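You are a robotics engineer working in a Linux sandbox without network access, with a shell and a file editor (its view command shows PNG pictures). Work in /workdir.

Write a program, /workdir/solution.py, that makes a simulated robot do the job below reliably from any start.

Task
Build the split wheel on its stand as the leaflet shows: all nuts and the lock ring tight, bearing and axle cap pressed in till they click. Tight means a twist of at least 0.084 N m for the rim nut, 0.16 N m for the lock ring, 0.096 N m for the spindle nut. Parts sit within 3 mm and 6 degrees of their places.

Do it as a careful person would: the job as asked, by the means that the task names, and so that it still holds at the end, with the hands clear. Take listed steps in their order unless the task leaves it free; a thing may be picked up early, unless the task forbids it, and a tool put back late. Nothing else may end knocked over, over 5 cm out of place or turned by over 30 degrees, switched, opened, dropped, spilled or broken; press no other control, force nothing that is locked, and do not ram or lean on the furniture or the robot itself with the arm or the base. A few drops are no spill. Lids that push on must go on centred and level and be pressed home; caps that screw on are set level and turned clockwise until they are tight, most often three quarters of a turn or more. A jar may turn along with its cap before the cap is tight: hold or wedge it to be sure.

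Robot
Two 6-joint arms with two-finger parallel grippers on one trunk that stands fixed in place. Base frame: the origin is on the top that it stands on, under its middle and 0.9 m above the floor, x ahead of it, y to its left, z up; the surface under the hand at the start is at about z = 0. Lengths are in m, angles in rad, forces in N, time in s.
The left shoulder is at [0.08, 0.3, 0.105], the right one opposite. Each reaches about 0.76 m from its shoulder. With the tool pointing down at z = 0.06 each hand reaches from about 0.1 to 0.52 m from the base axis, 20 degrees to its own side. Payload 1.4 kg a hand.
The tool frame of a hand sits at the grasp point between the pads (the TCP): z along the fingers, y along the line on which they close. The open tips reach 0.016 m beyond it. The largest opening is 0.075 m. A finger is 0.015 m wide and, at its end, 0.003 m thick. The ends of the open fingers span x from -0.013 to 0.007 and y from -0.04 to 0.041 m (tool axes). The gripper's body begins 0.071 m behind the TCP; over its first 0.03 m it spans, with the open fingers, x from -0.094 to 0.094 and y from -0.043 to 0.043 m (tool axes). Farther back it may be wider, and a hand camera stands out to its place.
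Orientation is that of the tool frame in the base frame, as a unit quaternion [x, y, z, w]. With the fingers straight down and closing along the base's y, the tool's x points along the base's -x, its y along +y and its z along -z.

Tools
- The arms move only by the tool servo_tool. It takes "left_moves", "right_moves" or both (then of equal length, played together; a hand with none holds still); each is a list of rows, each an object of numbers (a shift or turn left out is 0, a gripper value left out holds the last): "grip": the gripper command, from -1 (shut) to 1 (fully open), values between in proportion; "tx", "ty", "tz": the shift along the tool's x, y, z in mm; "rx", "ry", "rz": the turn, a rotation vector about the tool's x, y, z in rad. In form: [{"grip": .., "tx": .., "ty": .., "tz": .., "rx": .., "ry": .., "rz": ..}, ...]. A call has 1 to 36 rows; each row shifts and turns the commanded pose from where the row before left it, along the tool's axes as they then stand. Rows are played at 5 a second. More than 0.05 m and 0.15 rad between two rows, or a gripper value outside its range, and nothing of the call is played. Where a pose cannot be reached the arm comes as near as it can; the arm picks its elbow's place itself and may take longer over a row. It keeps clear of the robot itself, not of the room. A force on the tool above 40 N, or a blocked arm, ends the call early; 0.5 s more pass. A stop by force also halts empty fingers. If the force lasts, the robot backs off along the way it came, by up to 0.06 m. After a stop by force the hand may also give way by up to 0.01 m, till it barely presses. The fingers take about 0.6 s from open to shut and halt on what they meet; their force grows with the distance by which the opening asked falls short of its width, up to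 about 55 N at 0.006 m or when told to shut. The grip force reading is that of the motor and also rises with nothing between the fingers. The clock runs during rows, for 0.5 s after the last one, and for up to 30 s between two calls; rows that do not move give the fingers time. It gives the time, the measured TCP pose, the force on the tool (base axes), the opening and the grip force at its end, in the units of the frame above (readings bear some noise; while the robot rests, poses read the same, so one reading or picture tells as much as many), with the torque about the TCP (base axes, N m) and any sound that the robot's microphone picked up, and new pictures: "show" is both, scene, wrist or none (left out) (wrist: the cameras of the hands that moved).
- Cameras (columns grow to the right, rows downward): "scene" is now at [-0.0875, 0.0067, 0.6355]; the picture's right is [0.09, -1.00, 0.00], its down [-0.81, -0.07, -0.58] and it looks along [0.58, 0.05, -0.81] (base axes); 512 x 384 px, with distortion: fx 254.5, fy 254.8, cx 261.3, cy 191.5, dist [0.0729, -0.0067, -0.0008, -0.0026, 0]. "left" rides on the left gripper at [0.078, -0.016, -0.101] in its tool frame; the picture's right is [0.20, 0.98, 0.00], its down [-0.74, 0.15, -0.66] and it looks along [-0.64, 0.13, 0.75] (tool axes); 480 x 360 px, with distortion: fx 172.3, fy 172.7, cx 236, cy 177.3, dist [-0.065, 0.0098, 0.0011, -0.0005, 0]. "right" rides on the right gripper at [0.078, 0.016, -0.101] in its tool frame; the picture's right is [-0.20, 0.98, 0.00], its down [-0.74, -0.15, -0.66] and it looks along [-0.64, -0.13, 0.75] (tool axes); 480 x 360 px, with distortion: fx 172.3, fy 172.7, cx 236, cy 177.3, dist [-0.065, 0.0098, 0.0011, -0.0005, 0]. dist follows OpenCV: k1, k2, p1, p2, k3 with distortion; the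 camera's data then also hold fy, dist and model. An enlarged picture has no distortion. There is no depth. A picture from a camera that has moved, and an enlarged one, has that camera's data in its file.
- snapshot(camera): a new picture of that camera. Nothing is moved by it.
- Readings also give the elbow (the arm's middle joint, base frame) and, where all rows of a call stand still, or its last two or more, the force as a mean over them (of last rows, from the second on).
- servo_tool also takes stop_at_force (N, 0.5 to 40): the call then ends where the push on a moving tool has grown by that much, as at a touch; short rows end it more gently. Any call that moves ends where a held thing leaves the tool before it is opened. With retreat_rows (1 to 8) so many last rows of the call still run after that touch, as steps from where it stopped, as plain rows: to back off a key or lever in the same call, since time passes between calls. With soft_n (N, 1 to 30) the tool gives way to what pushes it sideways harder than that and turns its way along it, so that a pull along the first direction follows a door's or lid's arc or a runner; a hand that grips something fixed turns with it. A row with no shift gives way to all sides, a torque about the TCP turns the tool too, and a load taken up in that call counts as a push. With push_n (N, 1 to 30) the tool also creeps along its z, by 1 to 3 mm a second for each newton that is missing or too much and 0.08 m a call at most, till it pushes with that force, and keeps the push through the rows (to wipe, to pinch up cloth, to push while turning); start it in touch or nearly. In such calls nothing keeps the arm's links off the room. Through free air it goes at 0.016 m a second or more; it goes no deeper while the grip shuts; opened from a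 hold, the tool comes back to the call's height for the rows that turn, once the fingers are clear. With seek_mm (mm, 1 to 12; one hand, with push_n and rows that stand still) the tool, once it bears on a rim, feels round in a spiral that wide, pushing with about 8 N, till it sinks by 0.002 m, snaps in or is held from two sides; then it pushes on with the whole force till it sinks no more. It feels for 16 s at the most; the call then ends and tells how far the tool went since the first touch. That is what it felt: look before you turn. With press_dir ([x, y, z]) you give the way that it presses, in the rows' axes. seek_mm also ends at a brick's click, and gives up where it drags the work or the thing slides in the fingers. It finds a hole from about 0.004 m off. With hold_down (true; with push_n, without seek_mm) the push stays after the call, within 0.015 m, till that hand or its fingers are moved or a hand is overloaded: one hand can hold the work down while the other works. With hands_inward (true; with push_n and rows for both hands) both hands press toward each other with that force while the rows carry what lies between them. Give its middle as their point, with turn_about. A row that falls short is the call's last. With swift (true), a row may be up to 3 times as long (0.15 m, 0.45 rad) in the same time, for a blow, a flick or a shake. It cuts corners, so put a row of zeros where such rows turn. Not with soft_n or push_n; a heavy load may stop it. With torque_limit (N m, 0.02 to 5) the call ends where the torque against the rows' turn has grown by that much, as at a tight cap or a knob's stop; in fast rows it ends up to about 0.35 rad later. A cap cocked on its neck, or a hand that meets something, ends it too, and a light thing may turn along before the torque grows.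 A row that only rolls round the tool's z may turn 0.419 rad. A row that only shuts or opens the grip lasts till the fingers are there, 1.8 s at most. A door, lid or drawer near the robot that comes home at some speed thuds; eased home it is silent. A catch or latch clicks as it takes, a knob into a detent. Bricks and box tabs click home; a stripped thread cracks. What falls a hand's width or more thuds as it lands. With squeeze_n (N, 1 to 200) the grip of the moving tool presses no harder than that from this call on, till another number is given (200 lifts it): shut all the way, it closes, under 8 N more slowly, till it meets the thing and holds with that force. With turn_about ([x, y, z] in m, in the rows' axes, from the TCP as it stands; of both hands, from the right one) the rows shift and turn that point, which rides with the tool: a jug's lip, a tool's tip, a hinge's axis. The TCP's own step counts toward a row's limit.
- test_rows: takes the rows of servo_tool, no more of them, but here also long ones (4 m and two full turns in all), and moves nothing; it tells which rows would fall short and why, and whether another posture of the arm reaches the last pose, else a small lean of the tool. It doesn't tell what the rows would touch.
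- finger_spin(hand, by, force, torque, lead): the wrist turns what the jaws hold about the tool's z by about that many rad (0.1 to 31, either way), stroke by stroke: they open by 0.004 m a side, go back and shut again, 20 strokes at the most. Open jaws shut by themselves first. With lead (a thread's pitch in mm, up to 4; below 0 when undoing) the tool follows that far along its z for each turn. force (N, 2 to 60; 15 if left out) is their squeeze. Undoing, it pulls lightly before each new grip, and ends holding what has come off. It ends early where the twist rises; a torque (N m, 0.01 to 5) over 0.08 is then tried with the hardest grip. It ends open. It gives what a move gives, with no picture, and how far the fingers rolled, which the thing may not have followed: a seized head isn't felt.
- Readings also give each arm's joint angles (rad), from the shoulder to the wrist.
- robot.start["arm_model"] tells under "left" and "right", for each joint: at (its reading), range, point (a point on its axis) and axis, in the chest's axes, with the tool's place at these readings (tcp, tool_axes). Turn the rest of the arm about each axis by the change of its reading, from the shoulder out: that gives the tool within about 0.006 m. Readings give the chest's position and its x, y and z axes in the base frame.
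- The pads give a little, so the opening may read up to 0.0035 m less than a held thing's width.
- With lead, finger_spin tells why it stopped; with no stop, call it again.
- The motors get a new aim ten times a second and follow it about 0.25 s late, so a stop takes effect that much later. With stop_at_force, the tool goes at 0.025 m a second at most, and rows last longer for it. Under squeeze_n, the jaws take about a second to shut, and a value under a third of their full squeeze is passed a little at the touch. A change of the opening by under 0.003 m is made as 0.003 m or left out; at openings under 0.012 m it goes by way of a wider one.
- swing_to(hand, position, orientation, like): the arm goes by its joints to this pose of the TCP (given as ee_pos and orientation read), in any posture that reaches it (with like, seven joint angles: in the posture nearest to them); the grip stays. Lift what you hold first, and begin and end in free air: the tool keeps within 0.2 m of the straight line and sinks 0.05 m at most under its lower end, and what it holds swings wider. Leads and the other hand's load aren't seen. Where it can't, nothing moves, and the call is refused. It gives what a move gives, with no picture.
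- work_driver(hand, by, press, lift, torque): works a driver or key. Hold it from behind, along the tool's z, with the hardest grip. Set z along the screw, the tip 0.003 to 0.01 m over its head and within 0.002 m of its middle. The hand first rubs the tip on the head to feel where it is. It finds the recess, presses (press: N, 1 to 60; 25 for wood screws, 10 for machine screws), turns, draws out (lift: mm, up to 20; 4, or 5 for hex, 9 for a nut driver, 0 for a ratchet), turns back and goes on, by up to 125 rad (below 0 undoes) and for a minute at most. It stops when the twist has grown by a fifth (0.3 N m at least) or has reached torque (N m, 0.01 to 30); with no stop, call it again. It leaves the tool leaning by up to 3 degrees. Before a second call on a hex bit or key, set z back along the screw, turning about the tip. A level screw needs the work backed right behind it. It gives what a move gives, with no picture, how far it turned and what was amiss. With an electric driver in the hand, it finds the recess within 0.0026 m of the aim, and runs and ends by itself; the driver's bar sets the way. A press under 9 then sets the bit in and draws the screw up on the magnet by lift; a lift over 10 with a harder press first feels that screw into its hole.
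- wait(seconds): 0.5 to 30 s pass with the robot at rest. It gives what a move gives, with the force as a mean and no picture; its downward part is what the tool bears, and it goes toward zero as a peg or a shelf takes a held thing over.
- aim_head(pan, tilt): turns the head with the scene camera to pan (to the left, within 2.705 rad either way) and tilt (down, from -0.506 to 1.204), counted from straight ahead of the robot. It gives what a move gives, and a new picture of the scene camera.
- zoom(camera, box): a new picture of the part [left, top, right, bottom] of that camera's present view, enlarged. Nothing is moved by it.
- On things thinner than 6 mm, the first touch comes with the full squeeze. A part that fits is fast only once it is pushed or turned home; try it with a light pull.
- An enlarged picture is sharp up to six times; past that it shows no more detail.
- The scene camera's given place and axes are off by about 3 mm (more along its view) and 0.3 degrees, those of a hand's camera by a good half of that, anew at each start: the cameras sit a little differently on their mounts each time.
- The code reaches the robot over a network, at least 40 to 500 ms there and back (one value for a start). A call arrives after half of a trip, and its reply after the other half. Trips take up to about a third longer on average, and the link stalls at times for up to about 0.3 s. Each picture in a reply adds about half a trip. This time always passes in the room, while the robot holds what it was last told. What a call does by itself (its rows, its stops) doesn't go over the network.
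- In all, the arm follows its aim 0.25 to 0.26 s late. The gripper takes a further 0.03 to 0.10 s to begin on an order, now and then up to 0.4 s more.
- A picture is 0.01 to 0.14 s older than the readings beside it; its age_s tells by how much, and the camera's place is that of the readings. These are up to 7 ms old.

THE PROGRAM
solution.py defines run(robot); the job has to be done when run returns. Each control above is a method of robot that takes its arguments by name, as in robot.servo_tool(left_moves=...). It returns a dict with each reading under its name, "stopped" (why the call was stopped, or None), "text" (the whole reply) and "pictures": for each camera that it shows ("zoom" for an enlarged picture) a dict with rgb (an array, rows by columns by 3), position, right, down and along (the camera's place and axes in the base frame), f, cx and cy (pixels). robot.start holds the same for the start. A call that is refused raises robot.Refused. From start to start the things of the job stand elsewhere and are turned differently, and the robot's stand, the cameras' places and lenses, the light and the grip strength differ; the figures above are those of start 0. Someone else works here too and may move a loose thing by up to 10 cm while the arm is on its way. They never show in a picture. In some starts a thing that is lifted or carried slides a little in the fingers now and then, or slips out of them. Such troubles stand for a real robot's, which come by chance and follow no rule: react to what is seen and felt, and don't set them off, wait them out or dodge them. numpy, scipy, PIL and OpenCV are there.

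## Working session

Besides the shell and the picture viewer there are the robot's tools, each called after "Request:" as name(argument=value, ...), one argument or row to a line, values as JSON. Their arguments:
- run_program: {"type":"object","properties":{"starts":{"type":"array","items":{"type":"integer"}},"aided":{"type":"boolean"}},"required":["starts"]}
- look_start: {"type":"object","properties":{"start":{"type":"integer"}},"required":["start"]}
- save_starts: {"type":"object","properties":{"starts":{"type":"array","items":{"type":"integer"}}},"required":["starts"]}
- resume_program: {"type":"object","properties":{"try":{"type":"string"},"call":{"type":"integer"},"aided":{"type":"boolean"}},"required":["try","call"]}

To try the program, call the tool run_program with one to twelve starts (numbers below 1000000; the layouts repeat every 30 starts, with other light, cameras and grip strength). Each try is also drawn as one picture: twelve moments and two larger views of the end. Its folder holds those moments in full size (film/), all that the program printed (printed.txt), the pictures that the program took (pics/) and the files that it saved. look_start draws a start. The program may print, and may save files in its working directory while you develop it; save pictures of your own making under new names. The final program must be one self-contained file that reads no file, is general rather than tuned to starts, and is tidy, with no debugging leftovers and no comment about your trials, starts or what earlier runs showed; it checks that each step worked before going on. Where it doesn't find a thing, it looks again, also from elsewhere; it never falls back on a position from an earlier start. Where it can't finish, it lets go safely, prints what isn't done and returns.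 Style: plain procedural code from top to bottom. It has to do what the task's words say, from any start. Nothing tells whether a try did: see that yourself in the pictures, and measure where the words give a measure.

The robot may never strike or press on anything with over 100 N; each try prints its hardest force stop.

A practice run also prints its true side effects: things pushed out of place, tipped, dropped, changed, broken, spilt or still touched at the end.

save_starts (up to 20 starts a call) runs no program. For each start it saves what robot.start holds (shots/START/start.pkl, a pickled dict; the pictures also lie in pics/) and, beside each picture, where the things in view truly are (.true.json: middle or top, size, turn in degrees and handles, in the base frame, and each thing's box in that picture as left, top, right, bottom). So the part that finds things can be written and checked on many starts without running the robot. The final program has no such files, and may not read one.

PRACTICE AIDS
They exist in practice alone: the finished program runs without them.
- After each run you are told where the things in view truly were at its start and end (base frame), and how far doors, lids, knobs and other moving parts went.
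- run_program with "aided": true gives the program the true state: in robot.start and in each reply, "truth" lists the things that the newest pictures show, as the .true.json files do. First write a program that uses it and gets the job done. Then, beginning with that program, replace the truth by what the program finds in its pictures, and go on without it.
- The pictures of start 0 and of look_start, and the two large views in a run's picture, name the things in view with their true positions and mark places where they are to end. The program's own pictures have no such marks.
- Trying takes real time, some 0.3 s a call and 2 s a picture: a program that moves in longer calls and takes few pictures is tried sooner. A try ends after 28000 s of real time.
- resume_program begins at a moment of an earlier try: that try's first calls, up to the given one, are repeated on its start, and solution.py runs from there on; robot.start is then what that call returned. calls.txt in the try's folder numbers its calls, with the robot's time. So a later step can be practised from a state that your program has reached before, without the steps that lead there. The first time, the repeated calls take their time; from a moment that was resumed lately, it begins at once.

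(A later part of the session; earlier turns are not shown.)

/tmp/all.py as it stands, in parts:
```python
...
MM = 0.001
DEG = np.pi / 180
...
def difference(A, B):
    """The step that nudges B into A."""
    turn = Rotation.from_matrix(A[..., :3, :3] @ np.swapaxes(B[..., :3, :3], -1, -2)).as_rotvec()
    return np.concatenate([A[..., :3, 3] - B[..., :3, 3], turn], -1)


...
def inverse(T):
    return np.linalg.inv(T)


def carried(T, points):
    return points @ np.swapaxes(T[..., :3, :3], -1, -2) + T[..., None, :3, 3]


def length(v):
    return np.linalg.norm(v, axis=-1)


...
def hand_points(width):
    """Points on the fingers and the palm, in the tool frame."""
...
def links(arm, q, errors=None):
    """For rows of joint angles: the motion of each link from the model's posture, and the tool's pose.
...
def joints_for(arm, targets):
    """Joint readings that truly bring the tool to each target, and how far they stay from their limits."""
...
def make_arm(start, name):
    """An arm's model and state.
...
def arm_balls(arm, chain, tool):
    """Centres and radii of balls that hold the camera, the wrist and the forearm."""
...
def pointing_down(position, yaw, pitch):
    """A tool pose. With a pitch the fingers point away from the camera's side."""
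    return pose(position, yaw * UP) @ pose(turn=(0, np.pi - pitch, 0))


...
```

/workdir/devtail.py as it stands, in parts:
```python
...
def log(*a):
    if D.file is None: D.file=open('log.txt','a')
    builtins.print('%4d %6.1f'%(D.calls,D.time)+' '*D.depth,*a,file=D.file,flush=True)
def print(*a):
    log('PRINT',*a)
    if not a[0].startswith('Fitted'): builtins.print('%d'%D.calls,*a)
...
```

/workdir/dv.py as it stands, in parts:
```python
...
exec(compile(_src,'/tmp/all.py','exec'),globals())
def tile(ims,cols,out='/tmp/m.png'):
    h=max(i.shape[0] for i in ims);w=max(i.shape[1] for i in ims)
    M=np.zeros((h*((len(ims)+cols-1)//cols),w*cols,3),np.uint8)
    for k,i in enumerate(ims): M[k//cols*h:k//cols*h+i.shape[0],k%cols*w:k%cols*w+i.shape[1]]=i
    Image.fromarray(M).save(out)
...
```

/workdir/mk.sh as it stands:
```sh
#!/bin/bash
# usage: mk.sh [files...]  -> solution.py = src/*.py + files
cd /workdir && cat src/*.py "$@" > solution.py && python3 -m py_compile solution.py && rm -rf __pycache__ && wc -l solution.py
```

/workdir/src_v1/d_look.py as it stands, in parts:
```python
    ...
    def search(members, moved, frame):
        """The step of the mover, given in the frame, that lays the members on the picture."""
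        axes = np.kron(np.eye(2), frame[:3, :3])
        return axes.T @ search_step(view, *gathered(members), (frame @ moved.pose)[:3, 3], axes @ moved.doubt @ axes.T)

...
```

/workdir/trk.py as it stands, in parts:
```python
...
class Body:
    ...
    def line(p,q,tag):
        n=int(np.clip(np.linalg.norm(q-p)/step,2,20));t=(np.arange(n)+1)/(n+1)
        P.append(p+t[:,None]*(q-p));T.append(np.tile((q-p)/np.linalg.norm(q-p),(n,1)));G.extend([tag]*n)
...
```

```bash
cd /workdir/runs; grep -h '^ 154 .*> l' 011_start4/log.txt | cut -c150-500;  grep -h '^ 15[234] .*\(=move\|=swing\)' 011_start4/log.txt | cut -c1-300; f(){ awk -v a=$2 -v b=$3 '$1>=a && $1<=b' 011_start$1/log.txt | grep -v 'HOME_IN\|WITHDRAW\|CALL_UP\|PARK\|=swing' | sed -e 's/  */ /g' -e 's/-> None //' -e "s/{'run_up': np.True_}/RU/" -e 's/dtool \[[^]]*\]//' -e "s/'//g" | cut -c1-195; }; grep -n 'JOB\|PRINT' 011_start10/log.txt | cut -c1-100; n=$(grep 'PRESS_HOME' 011_start10/log.txt | head -1 | awk '{print $1}'); f 10 $((n-5)) $((n+24))
```

```text
.32] stopped in row 13 (left hand): the held thing left the tool; the commanded pose is now the measured one stopped in row 13 (left hand): the held thing left the tool; the commanded pose is now the measured one
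 152  347.0   =move left [312.5 85.2 115.7] yaw 48 {'run_up': np.True_} -> None miss [-0.45 -1.2 -0.98 0.02 0.02 -0.17] lag [5.4 1.3 0.56] 
 154  352.1  =swing left [312.6 85.2 115.7] yaw 48 lock ring -3.188 0.14 0 {'torque_limit': 0.3, 'squeeze_n': 200} -> stopped in row 13 (left hand): the held thing left the tool; the commanded pose is now the measured one yaw -19.9 lag [0.00 0.00 0.00 0.00 0.00 0.00] 
40:  19   61.6 JOB R
105:  47  110.0 JOB D
158:  70  147.7 JOB T
164:  71  153.7 PRINT Trouble with the spacer tube: the pose was out of reach.
215:  93  189.2 JOB B
292: 133  254.8 PRINT Trouble with the hub bearing: it did not click.
333: 158  295.1 PRINT Trouble with the hub bearing: it did not click.
368: 179  328.0 PRINT Trouble with the hub bearing: it did not click.
403: 200  361.4 PRINT Trouble with the hub bearing: it did not click.
444: 225  401.1 PRINT Trouble with the hub bearing: it did not click.
482: 248  438.0 PRINT Trouble with the hub bearing: it did not click.
488: 250  441.6 PRINT Job B failed: the hub bearing could not be fitted
 110 217.4 look m=0.86 n=410  | held m=0.77 n=250 d [-0.05 0.01 -0.00 -0.14 0.09 0.00] 
 110 217.4 =sink_to -> True off [-0.01 -1.0 33.9 -0.21 0.16 -0.00] TRUTH 
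 110 217.4 SINK_TO right hub bearing 0.006 0.004
 111 220.6 > r 8 F [-0.20 -1.4 -1.4] Tq [0.00 0.01 -0.02] w 24.4 gf 55.4 z 121.0 q5,7 [1.2 -0.00] 
 111 220.6 =move right [313.3 87.4 121.8] yaw 60 0.005 miss [0.97 -0.07 -0.66 0.13 -0.19 -0.17] lag [3.2 -0.70 4.4] 
 112 220.6 look m=0.77 n=422  | held m=0.80 n=202 d [0.00 0.01 -0.02 0.07 -0.04 -0.00] 
 112 220.6 =sink_to -> True off [-0.25 -0.57 7.2 -0.01 0.13 -0.00] TRUTH 
 112 220.6 LET_GO right placed [315.3 91.0 99.0] yaw 0
 113 222.9 > r 4 F [-2.4 -3.4 -1.2] Tq [0.01 -0.06 -0.01] w 32.5 gf 0.0 z 119.6 q5,7 [1.2 -0.00] 
 113 222.9 =move right [313.1 86.8 123.0] yaw 60 {opening: 0.032600000000000004} miss [0.57 0.68 1.5 0.19 -0.17 0.15] lag [0.59 0.68 1.4] 
 114 225.5 > r 8 F [-1.6 -0.90 -0.60] Tq [0.02 -0.02 0.03] w 32.5 gf 0.2 z 157.7 q5,7 [1.3 -0.00] 
 114 225.5 =move right [312.5 86.1 161.5] yaw 60 miss [0.93 -0.04 1.8 -0.22 0.14 0.00] lag [0.94 -0.08 1.9] 
 115 225.5 look m=0.82 n=686  | hub bearing m=0.78 n=172 d [-0.08 -0.33 -0.25 0.77 -0.19 -0.00] TRUTH 
 115 225.5 PRESS_HOME right hub bearing hub bearing
 115 225.5 =plan_press right hub bearing hub bearing -> [0.55 0.96 17.4] yaw 60 
 116 227.8 > r 2 F [-3.6 -3.9 -3.0] Tq [0.03 0.00 0.01] w 15.4 gf 0.0 z 156.5 q5,7 [1.4 0.00] 
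 116 227.8 =travel right [315.8 92.0 159.4] yaw 60 0.016 miss [-0.41 0.52 1.6 0.01 0.04 0.03] lag [-0.36 0.46 1.6] 
 117 227.8 look m=0.83 n=685  | hub bearing m=0.83 n=175 d [-0.07 -0.11 0.17 0.16 -0.15 -0.00] TRUTH 
 118 227.8 look m=0.82 n=687  | hub bearing m=0.82 n=175 d [-0.04 -0.05 0.13 0.09 -0.01 0.00] TRUTH 
 119 231.5 > r 7 F [0.70 1.2 0.90] Tq [-0.01 -0.01 0.02] w 15.4 gf 0.1 z 123.7 q5,7 [1.3 0.00] 
 119 231.5 =move right [315.8 92.0 128.5] yaw 60 {run_up: np.False_} miss [1.1 -1.3 2.8 0.40 -0.28 -0.07] lag [1.1 -0.31 4.5] 
 120 231.5 look m=0.78 n=578  | hub bearing m=0.64 n=146 d [-0.09 -0.06 -0.08 0.08 -0.08 -0.00] TRUTH 
 121 234.9 > r 9 F [-0.30 0.40 -0.30] Tq [-0.03 0.02 0.01] w 15.4 gf 0.1 z 128.1 q5,7 [1.3 0.01] 
 121 234.9 =move right [315.8 92.0 128.4] yaw 60 RU miss [0.60 -0.92 -1.1 0.09 0.32 0.24] lag [1.6 -1.2 3.4] 
 122 234.9 look m=0.80 n=639  | hub bearing m=0.76 n=186 d [-0.03 0.01 0.02 -0.12 0.08 0.00] TRUTH 
 123 238.0 > r 8 F [0.90 2.3 1.3] Tq [0.02 0.00 -0.02] w 15.4 gf 0.1 z 126.7 q5,7 [1.3 -0.01] 
 123 238.0 =move right [315.8 92.0 128.4] yaw 60 RU miss [-0.34 0.07 0.12 -0.16 -0.24 -0.15] lag [1.3 -1.2 3.6] 
 124 238.0 look m=0.80 n=626  | hub bearing m=0.72 n=170 d [-0.03 -0.08 -0.00 0.16 -0.13 -0.00] TRUTH 
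 125 240.6 > r 5 F [0.20 0.80 1.9] Tq [-0.01 -0.02 0.03] w 15.4 gf 0.0 z 122.6 q5,7 [1.2 -0.01] 
 126 242.5 > r 6 F [-0.90 -0.20 5.8] Tq [-0.02 0.01 0.03] w 15.4 gf 0.0 z 121.4 q5,7 [1.2 -0.00] 
 127 244.2 > r 5 F [-2.1 -3.9 8.1] Tq [-0.03 -0.02 0.01] w 15.4 gf 0.0 z 120.5 q5,7 [1.1 -0.01] 
 128 245.9 > r 5 F [-2.3 -2.1 12.7] Tq [-0.03 -0.01 0.01] w 15.4 gf 0.0 z 120.0 q5,7 [1.1 -0.00] 
 129 247.6 > r 5 F [-2.4 -3.4 15.9] Tq [-0.08 0.02 -0.03] w 15.4 gf 0.1 z 119.4 q5,7 [1.1 -0.00] 
 130 249.4 > r 5 F [-3.0 -3.7 18.0] Tq [-0.09 0.03 -0.03] w 15.4 gf 0.2 z 119.0 q5,7 [1.0 -0.00] 
 131 252.4 > r 12 F [-0.50 -1.4 0.00] Tq [0.06 -0.06 0.00] w 15.4 gf 0.1 z 133.2 q5,7 [1.3 -0.01] 
 132 254.8 > r 7 F [0.10 0.00 -0.50] Tq [-0.02 -0.01 -0.02] w 15.4 gf 0.0 z 165.0 q5,7 [1.5 -0.01] 
 132 254.8 =move right [316.0 92.2 166.6] yaw 60 miss [0.17 0.47 0.10 -0.19 0.06 -0.07] lag [1.1 -1.4 1.1] 
 133 254.8 look m=0.84 n=673  | hub bearing m=0.84 n=170 d [-0.04 0.03 0.65 -0.09 0.00 0.00] TRUTH 
 133 254.8 PRINT Trouble with the hub bearing: it did not click.
 133 254.8 BACK_OFF right
 134 256.6 > r 1 F [0.10 -0.20 -1.2] Tq [0.03 0.05 -0.04] w 24.4 gf 0.1 z 165.4 q5,7 [1.5 -0.01] 
 135 258.5 > r 5 F [-0.50 -0.60 0.00] Tq [-0.02 0.02 0.03] w 24.4 gf 0.2 z 178.1 q5,7 [1.5 -0.01] 
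 135 258.5 =move right [316.6 91.5 183.0] yaw 60 miss [0.20 1.2 2.8 -1.3 0.99 0.08] lag [0.90 -1.2 3.4] 
 136 258.5 look m=0.82 n=671  | hub bearing m=0.83 n=159 d [-0.17 -0.16 0.35 -0.13 -0.07 -0.00] TRUTH 
 136 258.5 PRESS_HOME right hub bearing hub bearing
 136 258.5 =plan_press right hub bearing hub bearing -> [0.55 0.96 17.4] yaw 60 
 137 261.8 > r 3 F [0.30 0.10 -0.90] Tq [0.01 0.04 -0.01] w 15.4 gf 0.0 z 158.1 q5,7 [1.4 0.00] 
 137 261.8 =travel right [315.8 92.0 159.4] yaw 60 0.016 miss [0.15 0.17 -0.17 -0.22 0.13 0.26] lag [0.16 0.14 -0.11] 
 138 261.8 look m=0.84 n=672  | hub bearing m=0.90 n=177 d [-0.04 -0.01 -0.16 -0.13 0.09 0.00] TRUTH 
 139 265.1 > r 9 F [1.0 0.50 1.1] Tq [-0.01 -0.01 0.03] w 15.4 gf 0.1 z 154.0 q5,7 [1.5 0.00] 
 139 265.1 =move right [315.8 92.0 159.3] yaw 60 RU miss [1.8 -1.6 3.9 0.45 -0.43 -0.37] lag [1.9 -1.4 3.5] 
```

```bash
cd /workdir/runs; f(){ awk -v a=$2 -v b=$3 '$1>=a && $1<=b' 011_start$1/log.txt | grep -v 'HOME_IN\|WITHDRAW\|CALL_UP\|PARK\|=swing' | sed -e 's/  */ /g' -e 's/-> None //' -e "s/{'run_up': np.True_}/RU/" -e 's/dtool \[[^]]*\]//' -e "s/'//g" | cut -c1-${4:-195}; }; f 10 70 73 520; echo; f 8 18 70 420
```

```text
 70 147.7 look m=0.80 n=495  | disc spacer m=0.75 n=185 d [0.41 0.09 0.01 -0.14 -0.23 -0.00] TRUTH [314.0 92.0 82.0] t0 y-90.0 
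 70 147.7 RESULT disc spacer [0.41 0.09 0.01 -0.14 -0.23 0.00] TRUTH [314.0 92.0 82.0] t0 y-90.0
 70 147.7 JOB T
 70 147.7 CHECKPOINT spacer tube
 70 147.7 =plan_carry spacer tube spacer tube -> plan right cost 3.0 pitch 28 1.0s
 70 147.7 TAKE spacer tube plan right cost 3.0 pitch 28
 71 153.7 > r 20 F [0.40 0.70 0.70] Tq [0.01 0.04 -0.01] w 29.3 gf 0.1 z 92.8 q5,7 [0.93 -0.12] right hand out of reach, approached as far as the arm can: row 15 (row 15: the arm would meet the robots body; short by 0.019 m and 0.017 rad)
 71 153.7 PRINT Trouble with the spacer tube: the pose was out of reach.
 71 153.7 BACK_OFF right
 72 154.7 > r 1 F [0.10 0.50 0.30] Tq [-0.02 0.00 -0.01] w 37.4 gf 0.1 z 92.3 q5,7 [0.93 -0.11] 
 73 156.6 > r 5 F [-0.30 0.00 -1.2] Tq [0.02 -0.01 -0.01] w 37.4 gf 0.0 z 106.1 q5,7 [0.98 -0.11] 
 73 156.6 =move right [208.3 -180.7 114.1] yaw 46 miss [0.33 -0.01 2.2 -0.06 0.07 0.15] lag [0.34 -0.02 2.2] 
 73 156.6 =plan_carry spacer tube spacer tube -> plan right cost 3.0 pitch 28 
 73 156.6 TAKE spacer tube plan right cost 3.0 pitch 28

 18 59.4 look m=0.86 n=789  
 18 59.4 JOB fC:55
 18 59.4 =plan_lift axle cap -> plan left cost 15.8 pitch 35 
 18 59.4 TAKE axle cap plan left cost 15.8 pitch 35
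 18 59.4 LOOK_FROM_AFAR left [400.8 183.2 9.0] 0.3415
 19 66.1 > l 18 F [0.50 -0.10 1.4] Tq [0.05 0.02 -0.02] w 74.9 gf 0.0 z 149.8 q5,7 [1.4 0.41] 
 19 66.1 =travel left [317.1 167.3 148.5] yaw -0 miss [0.93 -0.81 -0.57 0.20 0.21 0.26] lag [0.92 -0.82 -0.63] 
 20 66.1 look m=0.93 n=238  
 21 70.9 > l 12 F [0.10 0.20 0.30] Tq [0.01 0.04 -0.03] w 31.4 gf 0.1 z 60.1 q5,7 [0.35 0.34] 
 21 70.9 =travel left [393.4 183.2 54.2] yaw -0 0.031 miss [-0.46 1.1 -1.3 0.30 -0.03 -0.02] lag [-0.45 1.1 -1.3] 
 22 70.9 look m=0.85 n=119  | axle cap m=0.90 n=52 d [-0.31 -0.11 0.04 0.00 0.00 0.00] TRUTH 
 23 73.8 > l 6 F [0.50 0.30 0.30] Tq [0.01 0.02 0.03] w 31.4 gf 0.0 z 33.2 q5,7 [0.23 0.33] 
 23 73.8 =move left [393.1 183.0 28.7] yaw -0 miss [1.2 -1.1 0.47 -0.00 -0.14 0.13] lag [0.56 0.03 -0.76] 
 24 73.8 look m=0.98 n=97  | axle cap m=0.98 n=90 d [0.08 0.01 -0.01 0.00 0.00 0.00] TRUTH 
 25 76.3 > l 1 {squeeze_n: 30} F [-0.80 -0.30 -0.20] Tq [-0.01 0.03 0.00] w 15.8 gf 28.0 z 32.5 q5,7 [0.23 0.33] 
 26 78.8 > l 8 F [0.20 0.40 -1.4] Tq [-0.01 0.00 0.00] w 15.8 gf 28.6 z 58.5 q5,7 [0.36 0.33] 
 26 78.8 =move left [391.9 183.7 58.2] yaw -0 0.006 miss [2.2 -1.0 4.8 -0.37 -0.47 0.00] lag [1.7 0.14 3.6] 
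 27 78.8 look m=0.33 n=6  | held m=0.96 n=45 d [-0.09 0.17 0.07 0.04 0.67 0.01] UNPLACED 
 27 78.8 FUMBLE axle cap inf
 27 78.8 PRINT Job fC:55 failed: there is no free way for the arm
 27 78.8 SET_DOWN left
 27 78.8 =plan_rest left -> [233.1 381.1 9.3] yaw 30 
 28 85.0 > l 24 F [0.30 0.60 0.00] Tq [-0.02 -0.01 -0.07] w 15.8 gf 28.8 z 104.4 q5,7 [0.75 0.10] left hand out of reach, approached as far as the arm can: row 18 (row 18: the arm would meet the robots body; short by 0.015 m and 0.035 rad)
 28 85.0 PRINT Trouble with the left hand: the pose was out of reach.
 28 85.0 BACK_OFF left
 29 87.0 > l 5 F [0.00 0.30 -1.3] Tq [0.01 -0.05 0.02] w 15.8 gf 27.8 z 119.1 q5,7 [0.81 0.10] 
 29 87.0 =move left [254.2 366.3 113.0] yaw 26 miss [1.3 -0.37 1.3 0.07 -0.10 -0.12] lag [1.3 -0.43 1.3] 
 29 87.0 SET_DOWN left
 29 87.0 =plan_rest left -> [233.1 381.1 9.3] yaw 30 
 30 89.5 > l 6 F [-0.20 -0.70 -0.10] Tq [0.01 0.02 0.00] w 15.8 gf 28.8 z 109.9 q5,7 [0.79 0.09] left hand out of reach, approached as far as the arm can: row 2 (row 2: the arm would meet the robots body; short by 0.004 m and 0.0 rad)
 30 89.5 PRINT Trouble with the left hand: the pose was out of reach.
 30 89.5 BACK_OFF left
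 31 91.6 > l 5 F [-0.40 1.7 0.10] Tq [-0.02 0.02 0.01] w 15.8 gf 28.0 z 124.4 q5,7 [0.84 0.09] 
 31 91.6 =move left [248.1 368.5 118.4] yaw 26 miss [-0.36 -0.12 1.5 0.08 -0.02 0.16] lag [-0.37 -0.16 1.4] 
 31 91.6 SET_DOWN left
 31 91.6 =plan_rest left -> [233.1 381.1 9.3] yaw 30 
 32 94.1 > l 6 F [0.70 -0.30 0.80] Tq [0.04 -0.01 -0.02] w 15.8 gf 28.1 z 112.9 q5,7 [0.81 0.09] left hand out of reach, approached as far as the arm can: row 3 (row 3: the arm would meet the robots body; short by 0.017 m and 0.017 rad)
 32 94.1 PRINT Trouble with the left hand: the pose was out of reach.
 32 94.1 BACK_OFF left
 33 96.1 > l 5 F [-1.1 0.00 -0.60] Tq [-0.01 -0.03 0.01] w 15.8 gf 28.7 z 127.2 q5,7 [0.86 0.09] 
 33 96.1 =move left [244.0 370.6 121.5] yaw 27 miss [-0.08 0.08 1.7 0.02 -0.10 -0.01] lag [-0.08 0.05 1.7] 
```

```bash
cd /workdir; cat > exp4.py <<'E'


import pickle
def run(robot):
    arm=make_arm(robot.start,'left');out=[]
    rng=np.random.default_rng(1)
    for n in range(330):
        bearing=rng.choice([0,0,-45,-80,-110,50])*DEG;z=rng.uniform(.02,.24);pitch=rng.choice([-25,-10,0,10,20,28,35,42])*DEG;roll=rng.choice([0,0,0,40,-40,90,-90,115,-115])*DEG
        if abs(roll)>1 and abs(pitch)>0.4: pitch=0.2
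        Ts=np.array([pointing_down(arm.points[0]*[1,1,0]+[r*np.cos(bearing),r*np.sin(bearing),z],bearing+roll,pitch) for r in np.arange(.33,.04,-.01)])
        q,room=joints_for(arm,Ts);Ts,q=Ts[room>0.01],q[room>0.01]
        if not len(q): continue
        rows=[]
        for a,b in zip([arm.aim]+list(Ts),Ts):
            s=difference(inverse(a)@b,np.eye(4))/[MM,MM,MM,1,1,1];rows.append(dict(zip(("tx","ty","tz","rx","ry","rz"),s.tolist())))
        try: text=robot.test_rows(left_moves=rows)['text']
        except robot.Refused as e: text='REFUSED %s'%e
        out.append((bearing,z,pitch,roll,Ts,q,text))
        if n<3: print(text[:700])
    pickle.dump((out,arm),open('rows.pkl','wb'))
E
./mk.sh exp4.py
```

```text
1954 solution.py
```

Request:
run_program(
  starts=[0],
  aided=true,
)

```text
start 0: the program ran to its end; ended at 27 s after 233 calls; force stops 0; side effects: none; picture: runs/012_start0/film.png
truly, at the start (base frame, m): solid tyre middle [0.324, 0.294, 0.028], turned -90.0 degrees; outer rim middle [0.352, -0.178, 0.019], turned -90.0 degrees; rim washer middle [0.272, 0.422, 0.019], turned -90.0 degrees; rim washer middle [0.312, 0.422, 0.019], turned -90.0 degrees; rim washer middle [0.352, 0.422, 0.019], turned -90.0 degrees; disc spacer middle [0.244, -0.01, 0.013], turned -90.0 degrees; brake rotor middle [0.262, -0.279, 0.024], turned -90.0 degrees; spacer tube middle [0.24, -0.158, 0.028], turned -90.0 degrees; axle spacer middle [0.308, -0.07, 0.014], turned -90.0 degrees; wide washer middle [0.23, 0.176, 0.02], turned -90.0 degrees; rim nut middle [0.36, -0.018, 0.014], turned -90.0 degrees; rim nut middle [0.36, -0.062, 0.014], turned -90.0 degrees; rim nut middle [0.402, -0.018, 0.014], turned -90.0 degrees; rim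 nut middle [0.402, -0.062, 0.014], turned -90.0 degrees; lock ring middle [0.244, -0.08, 0.014], turned -90.0 degrees; hub bearing middle [0.308, -0.022, 0.013], turned -90.0 degrees
truly, at the end (base frame, m): solid tyre middle [0.324, 0.294, 0.028], turned -90.0 degrees; outer rim middle [0.352, -0.178, 0.019], turned -90.0 degrees; rim washer middle [0.272, 0.422, 0.019], turned -90.0 degrees; rim washer middle [0.312, 0.422, 0.019], turned -90.0 degrees; rim washer middle [0.352, 0.422, 0.019], turned -90.0 degrees; disc spacer middle [0.244, -0.01, 0.013], turned -90.0 degrees; brake rotor middle [0.262, -0.279, 0.024], turned -90.0 degrees; spacer tube middle [0.24, -0.158, 0.028], turned -90.0 degrees; axle spacer middle [0.308, -0.07, 0.014], turned -90.0 degrees; wide washer middle [0.23, 0.176, 0.02], turned -90.0 degrees; rim nut middle [0.36, -0.018, 0.014], turned -90.0 degrees; rim nut middle [0.36, -0.062, 0.014], turned -90.0 degrees; rim nut middle [0.402, -0.018, 0.014], turned -90.0 degrees; rim nut middle [0.402, -0.062, 0.014], turned -90.0 degrees; lock ring middle [0.244, -0.08, 0.014], turned -90.0 degrees; hub bearing middle [0.308, -0.022, 0.013], turned -90.0 degrees
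every row is in reach
every row is in reach
```

```bash
cd /workdir; export OMP_NUM_THREADS=1 OPENBLAS_NUM_THREADS=1; cat > /tmp/r1.py <<'E'
exec(open('/workdir/dv.py').read())
import re,collections
out,arm=pickle.load(open('/workdir/runs/012_start0/rows.pkl','rb'))
print(len(out),arm.points*1000,arm.limits,arm.axes,arm.rest,arm.home[:3,3]*1000)
c=collections.Counter(re.sub(r'[\d.]+','#',o[-1])[:110] for o in out)
for k,v in c.most_common(12): print(v,k)
for o in [o for o in out if 'every' not in o[-1]][:3]: print(np.degrees(o[0]),o[1],np.degrees(o[2:4]),len(o[5]),o[-1][:600])
E
python3 /tmp/r1.py
```

```text
233 [[ 60.2 300.   64.1]
 [ 80.2 299.8 105. ]
 [101.7 299.7 368.2]
 [353.8 297.7 362.3]
 [392.2 297.4 287.7]
 [352.2 297.5 253. ]] [[-2.58  3.02]
 [-1.54  2.06]
 [ 0.03  3.05]
 [-1.54  1.54]
 [ 0.03  3.11]
 [-2.06  2.06]] [[ 0.    0.   -1.  ]
 [ 0.01  1.    0.  ]
 [ 0.01  1.    0.  ]
 [ 0.01  1.    0.  ]
 [ 1.   -0.01 -0.01]
 [ 0.01  0.    1.  ]] [0.01 0.08 1.75 1.32 1.57 0.01] [306.3 297.  122.7]
72 every row is in reach
16 left hand would fall short: row #, #, #, #, #, #, # (row #: the arm would meet the robot's body; short by # m 
15 left hand would fall short: row #, #, #, #, #, #, #, #, #, #, #, #, #, #, #, #, #, #, #, #, #, #, #, #, #, #, 
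12 left hand would fall short: row #, #, #, #, #, #, #, #, # (row #: the arm would meet the robot's body; short b
11 left hand would fall short: row # (row #: the arm would meet the robot's body; short by # m and # rad; no clea
10 left hand would fall short: row #, #, #, #, #, #, #, #, #, #, # (row #: the arm would meet the robot's body; s
10 left hand would fall short: row #, #, #, #, #, #, #, #, #, #, #, # (row #: the arm would meet the robot's body
9 left hand would fall short: row #, #, #, #, #, #, #, #, #, #, #, #, #, #, #, # (row #: the arm would meet the 
9 left hand would fall short: row #, #, #, #, #, # (row #: the arm would meet the robot's body; short by # m and
8 left hand would fall short: row #, #, #, # (row #: the arm would meet the robot's body; short by # m and # rad
7 left hand would fall short: row #, #, #, #, #, #, #, # (row #: the arm would meet the robot's body; short by #
7 left hand would fall short: row #, #, #, #, #, #, #, #, #, # (row #: the arm would meet the robot's body; shor
0.0 0.049489173394376244 [10. 40.] 30 left hand would fall short: row 24, 25, 26, 27, 28, 29, 30 (row 24: the arm would meet the robot's body; short by 0.005 m and 0.0 rad; no clear posture reaches the last pose from here)
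-45.0 0.06476015294875291 [20.  0.] 30 left hand would fall short: row 16, 17, 18, 19, 20, 21, 22, 23, 24, 25, 26, 27, 28, 29, 30 (row 16: the arm would meet the robot's body; short by 0.01 m and 0.0 rad; no clear posture reaches the last pose from here)
0.0 0.08168992675692878 [ 35. -40.] 25 left hand would fall short: row 22, 23, 24, 25 (row 22: the arm would meet the robot's body; short by 0.009 m and 0.0 rad; no clear posture reaches the last pose from here)
```

```bash
cd /workdir; export OMP_NUM_THREADS=1 OPENBLAS_NUM_THREADS=1; cat > /tmp/r2.py <<'E'
exec(open('/workdir/dv.py').read())
import re
out,arm=pickle.load(open('/workdir/runs/012_start0/rows.pkl','rb'))
rows=[]
for b,z,p,roll,Ts,q,text in out:
    if 'every' in text: rows.append((0,b,z,p,roll,Ts[-1],q[-1],''));continue
    k=int(re.search(r'row (\d+)',text).group(1))-1
    why=re.search(r'\(row \d+: ([^;]*);',text);why=why.group(1) if why else text[:80]
    rows.append((1,b,z,p,roll,Ts[k],q[k],why,k))
import collections;print(collections.Counter(r[7] for r in rows))
im=np.full((700,1400,3),255,np.uint8)
for r in rows:
    chain,tool=links(arm,r[6]);T=tool[0];ax=arm.points[0]
    cam=carried(T,arm.mount[None,:3,3])[0];j5=carried(chain[3],arm.points[4:5])[0,0];j4=carried(chain[2],arm.points[3:4])[0,0]
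    col={0:(255,0,0),-45:(255,140,0),-80:(200,0,200),-110:(0,0,255),50:(0,150,150)}[round(r[1]/DEG)] if r[0] else (0,200,0)
    d=np.array([np.cos(r[1]),np.sin(r[1]),0])
    for off,P in((0,cam),(700,j5)):
        u=(int(off+200+(P-ax)@d*1800),int(690-P[2]*1500))
        cv2.circle(im,u,4,col,-1 if abs(r[4])<.1 else 1)
for off in(0,700):
    for x in np.arange(-.1,.26,.05): cv2.line(im,(int(off+200+x*1800),0),(int(off+200+x*1800),700),(200,200,200));cv2.putText(im,'%.2f'%x,(int(off+200+x*1800),12),0,.4,(0,0,0))
    for z in np.arange(0,.46,.05): cv2.line(im,(off,int(690-z*1500)),(off+690,int(690-z*1500)),(200,200,200));cv2.putText(im,'%.2f'%z,(off,int(690-z*1500)),0,.4,(0,0,0))
Image.fromarray(im).save('/tmp/m.png');pickle.dump((rows,arm),open('/tmp/rows2.pkl','wb'))
E
python3 /tmp/r2.py
```

```text
Counter({"the arm would meet the robot's body": 154, '': 72, 'joint 6 at its end (1 is at the shoulder)': 6, 'joint 4 at its end (1 is at the shoulder)': 1})
```

View /tmp/m.png

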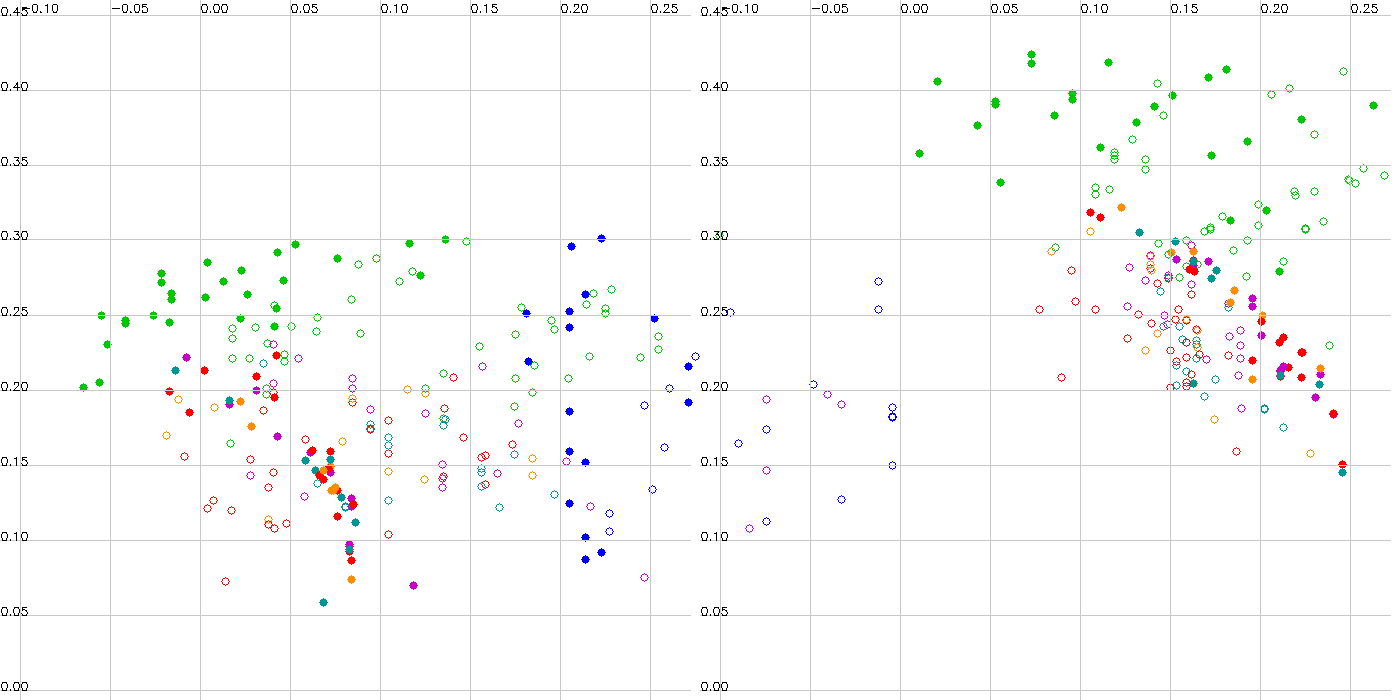

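```bash
cd /workdir; export OMP_NUM_THREADS=1 OPENBLAS_NUM_THREADS=1; cat > /tmp/r3.py <<'E'
exec(open('/workdir/dv.py').read())
import re
out,arm=pickle.load(open('/workdir/runs/012_start0/rows.pkl','rb'))
def feats(q):
    chain,tool=links(arm,q);balls,radii=arm_balls(arm,chain,tool);hand=hand_points(.075)
    pts=np.concatenate([carried(tool,hand),balls[:,:12]],1);rad=np.r_[np.zeros(len(hand)),radii[:12]]
    sh=carried(chain[0],arm.points[1:2])
    d=length(pts-sh)-rad
    ax=(np.hypot(length(pts[...,:2]-arm.points[0,:2]),np.maximum(pts[...,2]-.064,0))-rad).min(1)
    up=carried(chain[1],np.linspace(arm.points[1],arm.points[2],12));du=(length(pts[:,:,None]-up[:,None]).min(2)-rad).min(1)
    allp=np.concatenate([carried(tool,hand),balls],1);allr=np.r_[np.zeros(len(hand)),radii]
    return np.c_[d.min(1),ax,du,(length(allp[...,:2])-allr).min(1)]*1000,d.argmin(1)-len(hand)
F=[];G=[]
for b,z,p,roll,Ts,q,text in out:
    f,who=feats(q)
    if 'every' in text: G+=list(f);continue
    if 'body' not in text: continue
    k=int(re.search(r'row (\d+)',text).group(1))-1;G+=list(f[:k]);F.append(np.r_[f[k],b/DEG,z*1000,p/DEG,roll/DEG,who[k],k])
F=np.array(F);G=np.array(G);print('ok minima',G.min(0),np.percentile(G,[0.3,1,3],axis=0))
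A=F[F[:,4]>-100];print(np.percentile(A[:,:4],[0,10,50,90,100],axis=0))
print(A[np.argsort(-A[:,0])][:22].round(0))
B=F[F[:,4]<-100];print(B[np.argsort(-B[:,3])][:6].round(0))
E
python3 /tmp/r3.py
```

```text
ok minima [40.79 49.4  35.27 -1.47] [[46.16 71.9  39.73  8.69]
 [50.65 78.44 44.84 17.44]
 [57.71 87.45 51.56 31.18]]
[[ 35.8   40.77  30.53   7.44]
 [ 38.15  66.65  35.23  76.46]
 [ 46.06  77.3   43.56 187.28]
 [ 72.39  98.96  61.01 255.12]
 [248.58 276.48 234.36 287.95]]
[[ 249.  276.  227.    7.  -80.   81.  -10.  -90.   -5.    0.]
 [ 246.  269.  234.   17.  -80.   46.    0.  -90.   -5.    0.]
 [ 228.  246.  225.   27.  -80.   37.   35.   40.    0.    0.]
 [ 206.  227.  206.    9.  -80.   24.   11.   90.  -19.    4.]
 [  89.  103.   89.   47.  -80.   31.   35.    0.    0.    9.]
 [  77.  108.   34.  254.    0.  131.   20.    0. -330.   24.]
 [  77.   98.   34.  254.    0.   82.  -10.    0.    0.   23.]
 [  75.   89.   31.   93.  -80.   87.  -10.    0. -306.   24.]
 [  74.   96.   74.  196.   50.   22.    0.   40.    0.   20.]
 [  74.   91.   74.   66.  -80.   22.    0.  115.  -47.   16.]
 [  74.   90.   34.  254.    0.   96.  -10.    0. -330.   24.]
 [  74.   96.   74.  196.   50.   21.    0.   40.    0.   20.]
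 [  72.  114.   35.  150.   50.  107.   10.    0.    0.   22.]
 [  72.  101.   31.  190.  -45.   92.    0.    0.    0.   23.]
 [  70.  112.   34.  104.  -80.  105.   10.    0.    0.   22.]
 [  70.  103.   70.   77.  -80.   67.   11.  -90.   -9.   18.]
 [  69.   77.   46.  135.  -45.   42.  -25.  -40.    0.   22.]
 [  68.  105.   35.  255.    0.  132.   28.    0.    0.   22.]
 [  67.   96.   34.  137.   50.  127.   10.    0. -366.   25.]
 [  67.  100.   67.   77.  -80.   57.   11.  -90.  -13.   18.]
 [  66.   94.   66.  107.  -80.   44.    0.   90.  -11.   18.]
 [  66.   96.   66.   76.  -80.   49.   10.  -90.  -13.   18.]]
[[ 269.  295.  150.   23. -110.   40.  -25.  -40.    0.    0.]
 [ 245.  280.  180.   19. -110.  100.    0.  -40.    0.    0.]
 [ 265.  299.  156.   17. -110.  110.  -10.  -40.    0.    0.]
 [ 201.  241.  113.    3. -110.  138.  -10.    0.    0.    0.]
 [ 258.  294.  136.    2. -110.  103.  -10.    0.    0.    0.]
 [ 249.  283.  148.    2. -110.   79.  -10.    0.    0.    0.]]
```

```bash
cd /workdir/runs; f(){ awk -v a=$2 -v b=$3 '$1>=a && $1<=b' 011_start$1/log.txt | grep -v 'HOME_IN\|WITHDRAW\|CALL_UP\|PARK\|=swing\|=move\| > ' | sed -e 's/  */ /g' -e 's/-> None //' -e "s/{'run_up': np.True_}/RU/" -e 's/dtool \[[^]]*\]//' -e "s/'//g" | cut -c1-${4:-195}; }; n=$(grep 'FUMBLE spacer' 011_start6/log.txt | head -1 | awk '{print $1}'); f 6 $n 400 150 | head -60; ls 011_start6/*.jpg | tr '\n' ' ' | sed 's/011_start6.//g'
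```

```text
 55 125.0 look m=0.00 n=0  | held m=0.85 n=84 d [0.25 0.06 -0.11 0.29 -0.43 0.00] UNPLACED 
 55 125.0 FUMBLE spacer tube 0.0011896934308225277
 56 133.6 =travel left [252.2 -104.9 73.0] yaw -75 miss [0.32 -2.5 0.70 -0.52 0.09 0.36] lag [0.00 -1.1 2.0] 
 57 134.6 BACK_OFF left
 59 137.4 JOB T
 59 137.4 CHECKPOINT spacer tube
 59 137.4 LOCATE spacer tube spacer tube
 60 137.4 look m=0.64 n=487  
 60 137.4 find spacer tube False 4.5s
 62 153.6 =travel left [170.0 470.0 170.0] yaw 57 0.075 miss [-0.38 0.16 0.62 -0.03 0.02 -0.19] lag [-0.36 0.16 0.62] 1.1s
 73 154.7 find spacer tube False 2.9s
 73 154.7 LOOK_FROM_AFAR left [316.7 95.7 59.0] 1.3
 74 167.3 =travel left [240.5 62.4 150.3] yaw 15 miss [0.07 -0.51 2.9 -0.09 -0.30 -0.03] lag [-0.01 -0.52 3.0] 
 75 167.3 look m=0.76 n=593  
 75 167.3 find spacer tube False 2.6s
 75 167.3 LOOK_FROM_AFAR left [316.7 95.7 59.0] -1.3
 76 178.0 =travel left [336.7 155.1 165.4] yaw -120 miss [-0.67 0.03 1.7 -0.19 0.11 0.01] lag [-0.66 0.06 1.7] 
 77 178.0 look m=0.77 n=785  
 77 178.0 find spacer tube False 1.7s
 77 178.0 LOOK_FROM_AFAR left [396.7 175.7 9.0] 1.3
 78 186.4 =travel left [311.4 181.0 148.3] yaw -15 miss [-0.08 -0.66 1.1 -0.20 0.02 0.43] lag [-0.07 -0.67 1.1] 
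 79 186.4 look m=0.89 n=285  
 79 186.4 find spacer tube False 2.2s
 79 186.4 LOOK_FROM_AFAR left [396.7 175.7 9.0] -1.3
 80 193.5 =travel left [345.9 300.0 102.1] yaw -75 miss [-1.1 0.01 2.4 -0.02 -0.15 -0.02] lag [-1.1 -0.01 2.5] 
 81 193.5 look m=0.75 n=251  
 81 193.5 find spacer tube False 2.9s
 81 193.5 LOOK_FROM_AFAR left [396.7 15.7 9.0] 1.3
 82 205.4 =travel left [331.7 -36.2 100.3] yaw 30 miss [-1.2 0.01 0.71 0.12 0.18 -0.06] lag [-1.2 -0.02 0.66] 1.0s
 83 205.4 look m=0.71 n=521  
 83 205.4 find spacer tube False 3.4s
 83 205.4 LOOK_FROM_AFAR left [396.7 15.7 9.0] -1.3
 84 212.3 =travel left [285.8 -1.2 127.8] yaw -0 miss [-1.2 -0.03 4.6 -0.44 -0.09 -0.49] lag [-1.2 -0.01 4.7] 
 85 212.3 look m=0.74 n=519  
 85 212.3 find spacer tube False 3.8s
 85 212.3 LOOK_FROM_AFAR left [226.7 95.7 9.0] 1.3
 86 219.9 =travel left [164.1 99.6 115.4] yaw -15 miss [-0.77 0.05 2.6 -0.33 -0.00 -0.17] lag [-0.79 0.09 2.6] 
 87 219.9 look m=0.75 n=283  
 87 219.9 find spacer tube False 3.1s
 87 219.9 LOOK_FROM_AFAR left [226.7 95.7 9.0] -1.3
 88 229.5 =travel left [240.5 194.9 81.2] yaw -105 miss [-0.98 -0.60 1.1 -0.22 -0.01 -0.20] lag [-0.96 -0.61 1.1] 
 89 229.5 look m=0.79 n=370  
 89 229.5 find spacer tube False 0.1s
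 89 229.5 LOOK_FROM_AFAR left [316.7 255.7 9.0] 1.3
 91 239.5 =travel left [296.7 196.3 115.4] yaw 60 miss [0.69 -0.05 2.9 0.19 -0.32 0.44] lag [0.73 -0.06 2.9] 
 92 239.5 look m=0.89 n=208  
 92 239.5 find spacer tube False 0.1s
 92 239.5 LOOK_FROM_AFAR left [316.7 255.7 9.0] -1.3
 93 247.9 =travel left [304.3 317.1 115.4] yaw -90 miss [-1.1 0.16 1.8 0.04 -0.06 -0.24] lag [-1.1 0.14 1.8] 
 94 247.9 look m=0.95 n=286  
 94 247.9 find spacer tube False 0.6s
 95 257.1 =travel left [170.0 470.0 170.0] yaw 57 0.075 miss [-0.13 0.81 1.6 0.24 0.12 0.10] lag [-0.12 0.83 1.6] 
 96 257.1 =calibrate_mount right -> True 
 96 257.1 LOOK_FROM_AFAR right [316.7 95.7 59.0] 0.5
 97 266.0 =travel right [239.4 65.8 150.6] yaw 30 miss [-0.44 -0.15 -1.2 -0.17 0.20 0.02] lag [-0.44 -0.15 -1.2] 
 98 266.0 look m=0.90 n=578  
 98 266.0 LOOK_FROM_AFAR right [316.7 95.7 59.0] -0.5
 99 270.2 =travel right [303.9 13.8 150.6] yaw 90 miss [0.06 0.18 2.8 0.31 -0.14 0.32] lag [0.04 0.16 2.8] 
 100 270.2 look m=0.89 n=701  
 100 270.2 LOOK_FROM_AFAR right [316.7 -64.3 9.0] 1.3
s0013.jpg s0073.jpg s0119.jpg s0163.jpg v0016.jpg v0018.jpg v0020.jpg v0022.jpg v0024.jpg v0027.jpg v0033.jpg v0035.jpg v0037.jpg v0040.jpg v0042.jpg v0044.jpg v0050.jpg v0052.jpg v0055.jpg v0060.jpg v0075.jpg v0077.jpg v0079.jpg v0081.jpg v0083.jpg v0085.jpg v0087.jpg v0089.jpg v0092.jpg v0094.jpg v0098.jpg v0100.jpg v0102.jpg v0104.jpg v0121.jpg v0123.jpg v0125.jpg v0127.jpg v0129.jpg v0131.jpg v0133.jpg v0135.jpg v0138.jpg v0140.jpg v0143.jpg v0145.jpg v0147.jpg v0150.jpg v0165.jpg v0167.jpg v0169.jpg v0171.jpg v0173.jpg v0175.jpg v0177.jpg v0179.jpg 
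```

```bash
cd /workdir/runs; python3 - <<'E'
exec(open('/workdir/dv.py').read())
ims=[np.array(Image.open('/workdir/runs/011_start6/v%04d.jpg'%n)) for n in(60,102,104)]
s=np.array(Image.open('/workdir/runs/011_start6/s0073.jpg'));ims.append(cv2.resize(s[440:710,960:1320],(480,360)))
tile(ims,2)
E
f(){ awk -v a=$2 -v b=$3 '$1>=a && $1<=b' 011_start$1/log.txt | grep  'find\|PRINT\|spacer tube m\|plan_' | sed -e 's/  */ /g' -e 's/dtool \[[^]]*\]//' | cut -c1-${4:-195}; }; f 6 100 400 170 | grep -v False
```

```text
 102 277.7 find spacer tube [257.0 -129.4 17.0] yaw 105 lean 90 TRUTH [249.0 -114.0 22.0] t71 y12.0 2.4s
 102 277.7 =plan_lift spacer tube -> plan right cost 21.5 pitch 132 
 104 289.6 look m=0.76 n=871  | spacer tube m=0.48 n=94 d [-0.71 2.9 0.06 0.00 -0.00 -0.70] TRUTH [249.0 -114.0 22.0] t71 y12.0 UNSEEN
 104 289.6 PRINT Trouble with the spacer tube: it is not where it was.
 143 408.6 find spacer tube [257.1 -129.5 17.0] yaw 105 lean 90 TRUTH [249.0 -114.0 22.0] t71 y12.0 1.0s
 143 408.6 =plan_lift spacer tube -> plan right cost 21.5 pitch 132 1.0s
 145 419.4 look m=0.77 n=861  | spacer tube m=0.53 n=95 d [-0.76 3.3 0.08 -0.00 0.00 -0.18] TRUTH [249.0 -114.0 22.0] t71 y12.0 
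 147 422.0 look m=0.66 n=684  | spacer tube m=0.46 n=140 d [0.18 0.12 0.07 -0.00 0.00 -1.1] TRUTH [249.0 -114.0 22.0] t71 y12.0 UNSEEN
 147 422.0 PRINT Trouble with the spacer tube: it is not where it was.
```

View /tmp/m.png

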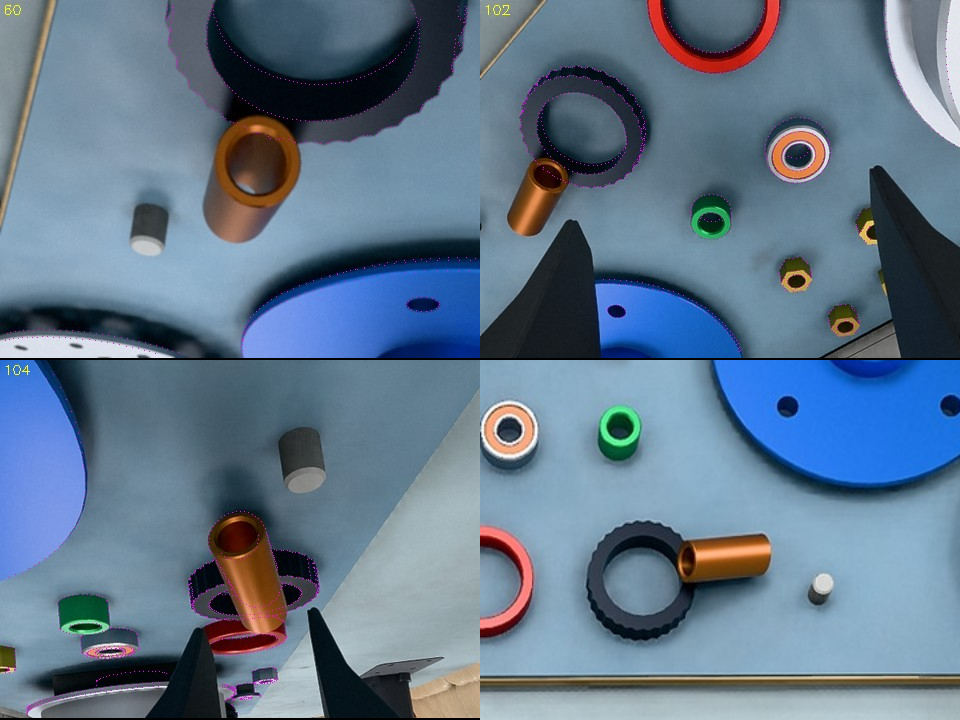

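```bash
cd /workdir/runs; python3 - <<'E'
import glob,os,re,numpy as np
R=[]
for s in (0,1,2,4,5,9,10):
    T={}
    for l in open(f'011_start{s}/log.txt'):
        m=re.match(r' *(\d+) +([\d.]+)',l)
        if m: T[int(m[1])]=float(m[2])
    v=sorted((int(f[-8:-4]),os.path.getmtime(f)) for f in glob.glob(f'011_start{s}/v*.jpg'))
    print(s,len(v),v[-1][0],T[v[-1][0]],round(v[-1][1]-v[0][1]))
    for (a,ta),(b,tb) in zip(v,v[1:]): R.append((1,b-a-1,T[b]-T[a],tb-ta))
R=np.array(R);print(np.linalg.lstsq(R[:,:3],R[:,3],rcond=None)[0],R.mean(0))
E
ls -la --time-style=full-iso 011_start1 | head -8; cat 011_start1/calls.txt | head -30 | cut -c1-150
```

```text
0 102 272 518.4 3003
1 104 258 517.2 2630
2 98 254 518.3 2578
4 69 172 384.4 2023
5 75 181 355.4 1890
9 52 130 251.0 1021
10 92 248 438.0 2291
[-5.96644185 11.31703007  3.68939855] [ 1.          1.3965812   4.48564103 26.38802702]
total 71592
drwxr-xr-x  4 agent agent   12288 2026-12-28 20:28:47.441687598 +0000 .
drwxr-xr-x 40 agent agent    4096 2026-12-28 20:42:57.341649430 +0000 ..
-rw-r--r--  1 agent agent    5105 1970-01-01 00:00:00.000000000 +0000 calls.txt
-rw-r--r--  1 agent agent   67792 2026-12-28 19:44:32.637501148 +0000 cp0018.pkl
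-rw-r--r--  1 agent agent   68282 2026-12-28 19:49:49.838322200 +0000 cp0054.pkl
-rw-r--r--  1 agent agent   68282 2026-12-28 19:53:00.577041136 +0000 cp0076.pkl
-rw-r--r--  1 agent agent   68282 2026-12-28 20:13:48.753727957 +0000 cp0169.pkl
1 4.2 s servo_tool
2 8.8 s servo_tool
3 10.0 s aim_head
4 10.2 s zoom
5 10.4 s zoom
6 10.6 s zoom
7 10.8 s zoom
8 10.9 s zoom
9 11.1 s zoom
10 11.3 s zoom
11 11.5 s zoom
12 11.7 s zoom
13 11.9 s zoom
14 42.1 s zoom
15 48.2 s servo_tool
16 48.4 s zoom
17 53.1 s servo_tool
18 53.2 s zoom
19 59.0 s servo_tool
20 59.2 s zoom
21 62.4 s servo_tool
22 62.5 s zoom
23 65.0 s servo_tool
24 65.1 s zoom
25 67.1 s servo_tool
26 69.2 s servo_tool
27 69.3 s zoom
28 77.9 s servo_tool
29 78.0 s zoom
30 81.0 s servo_tool
```

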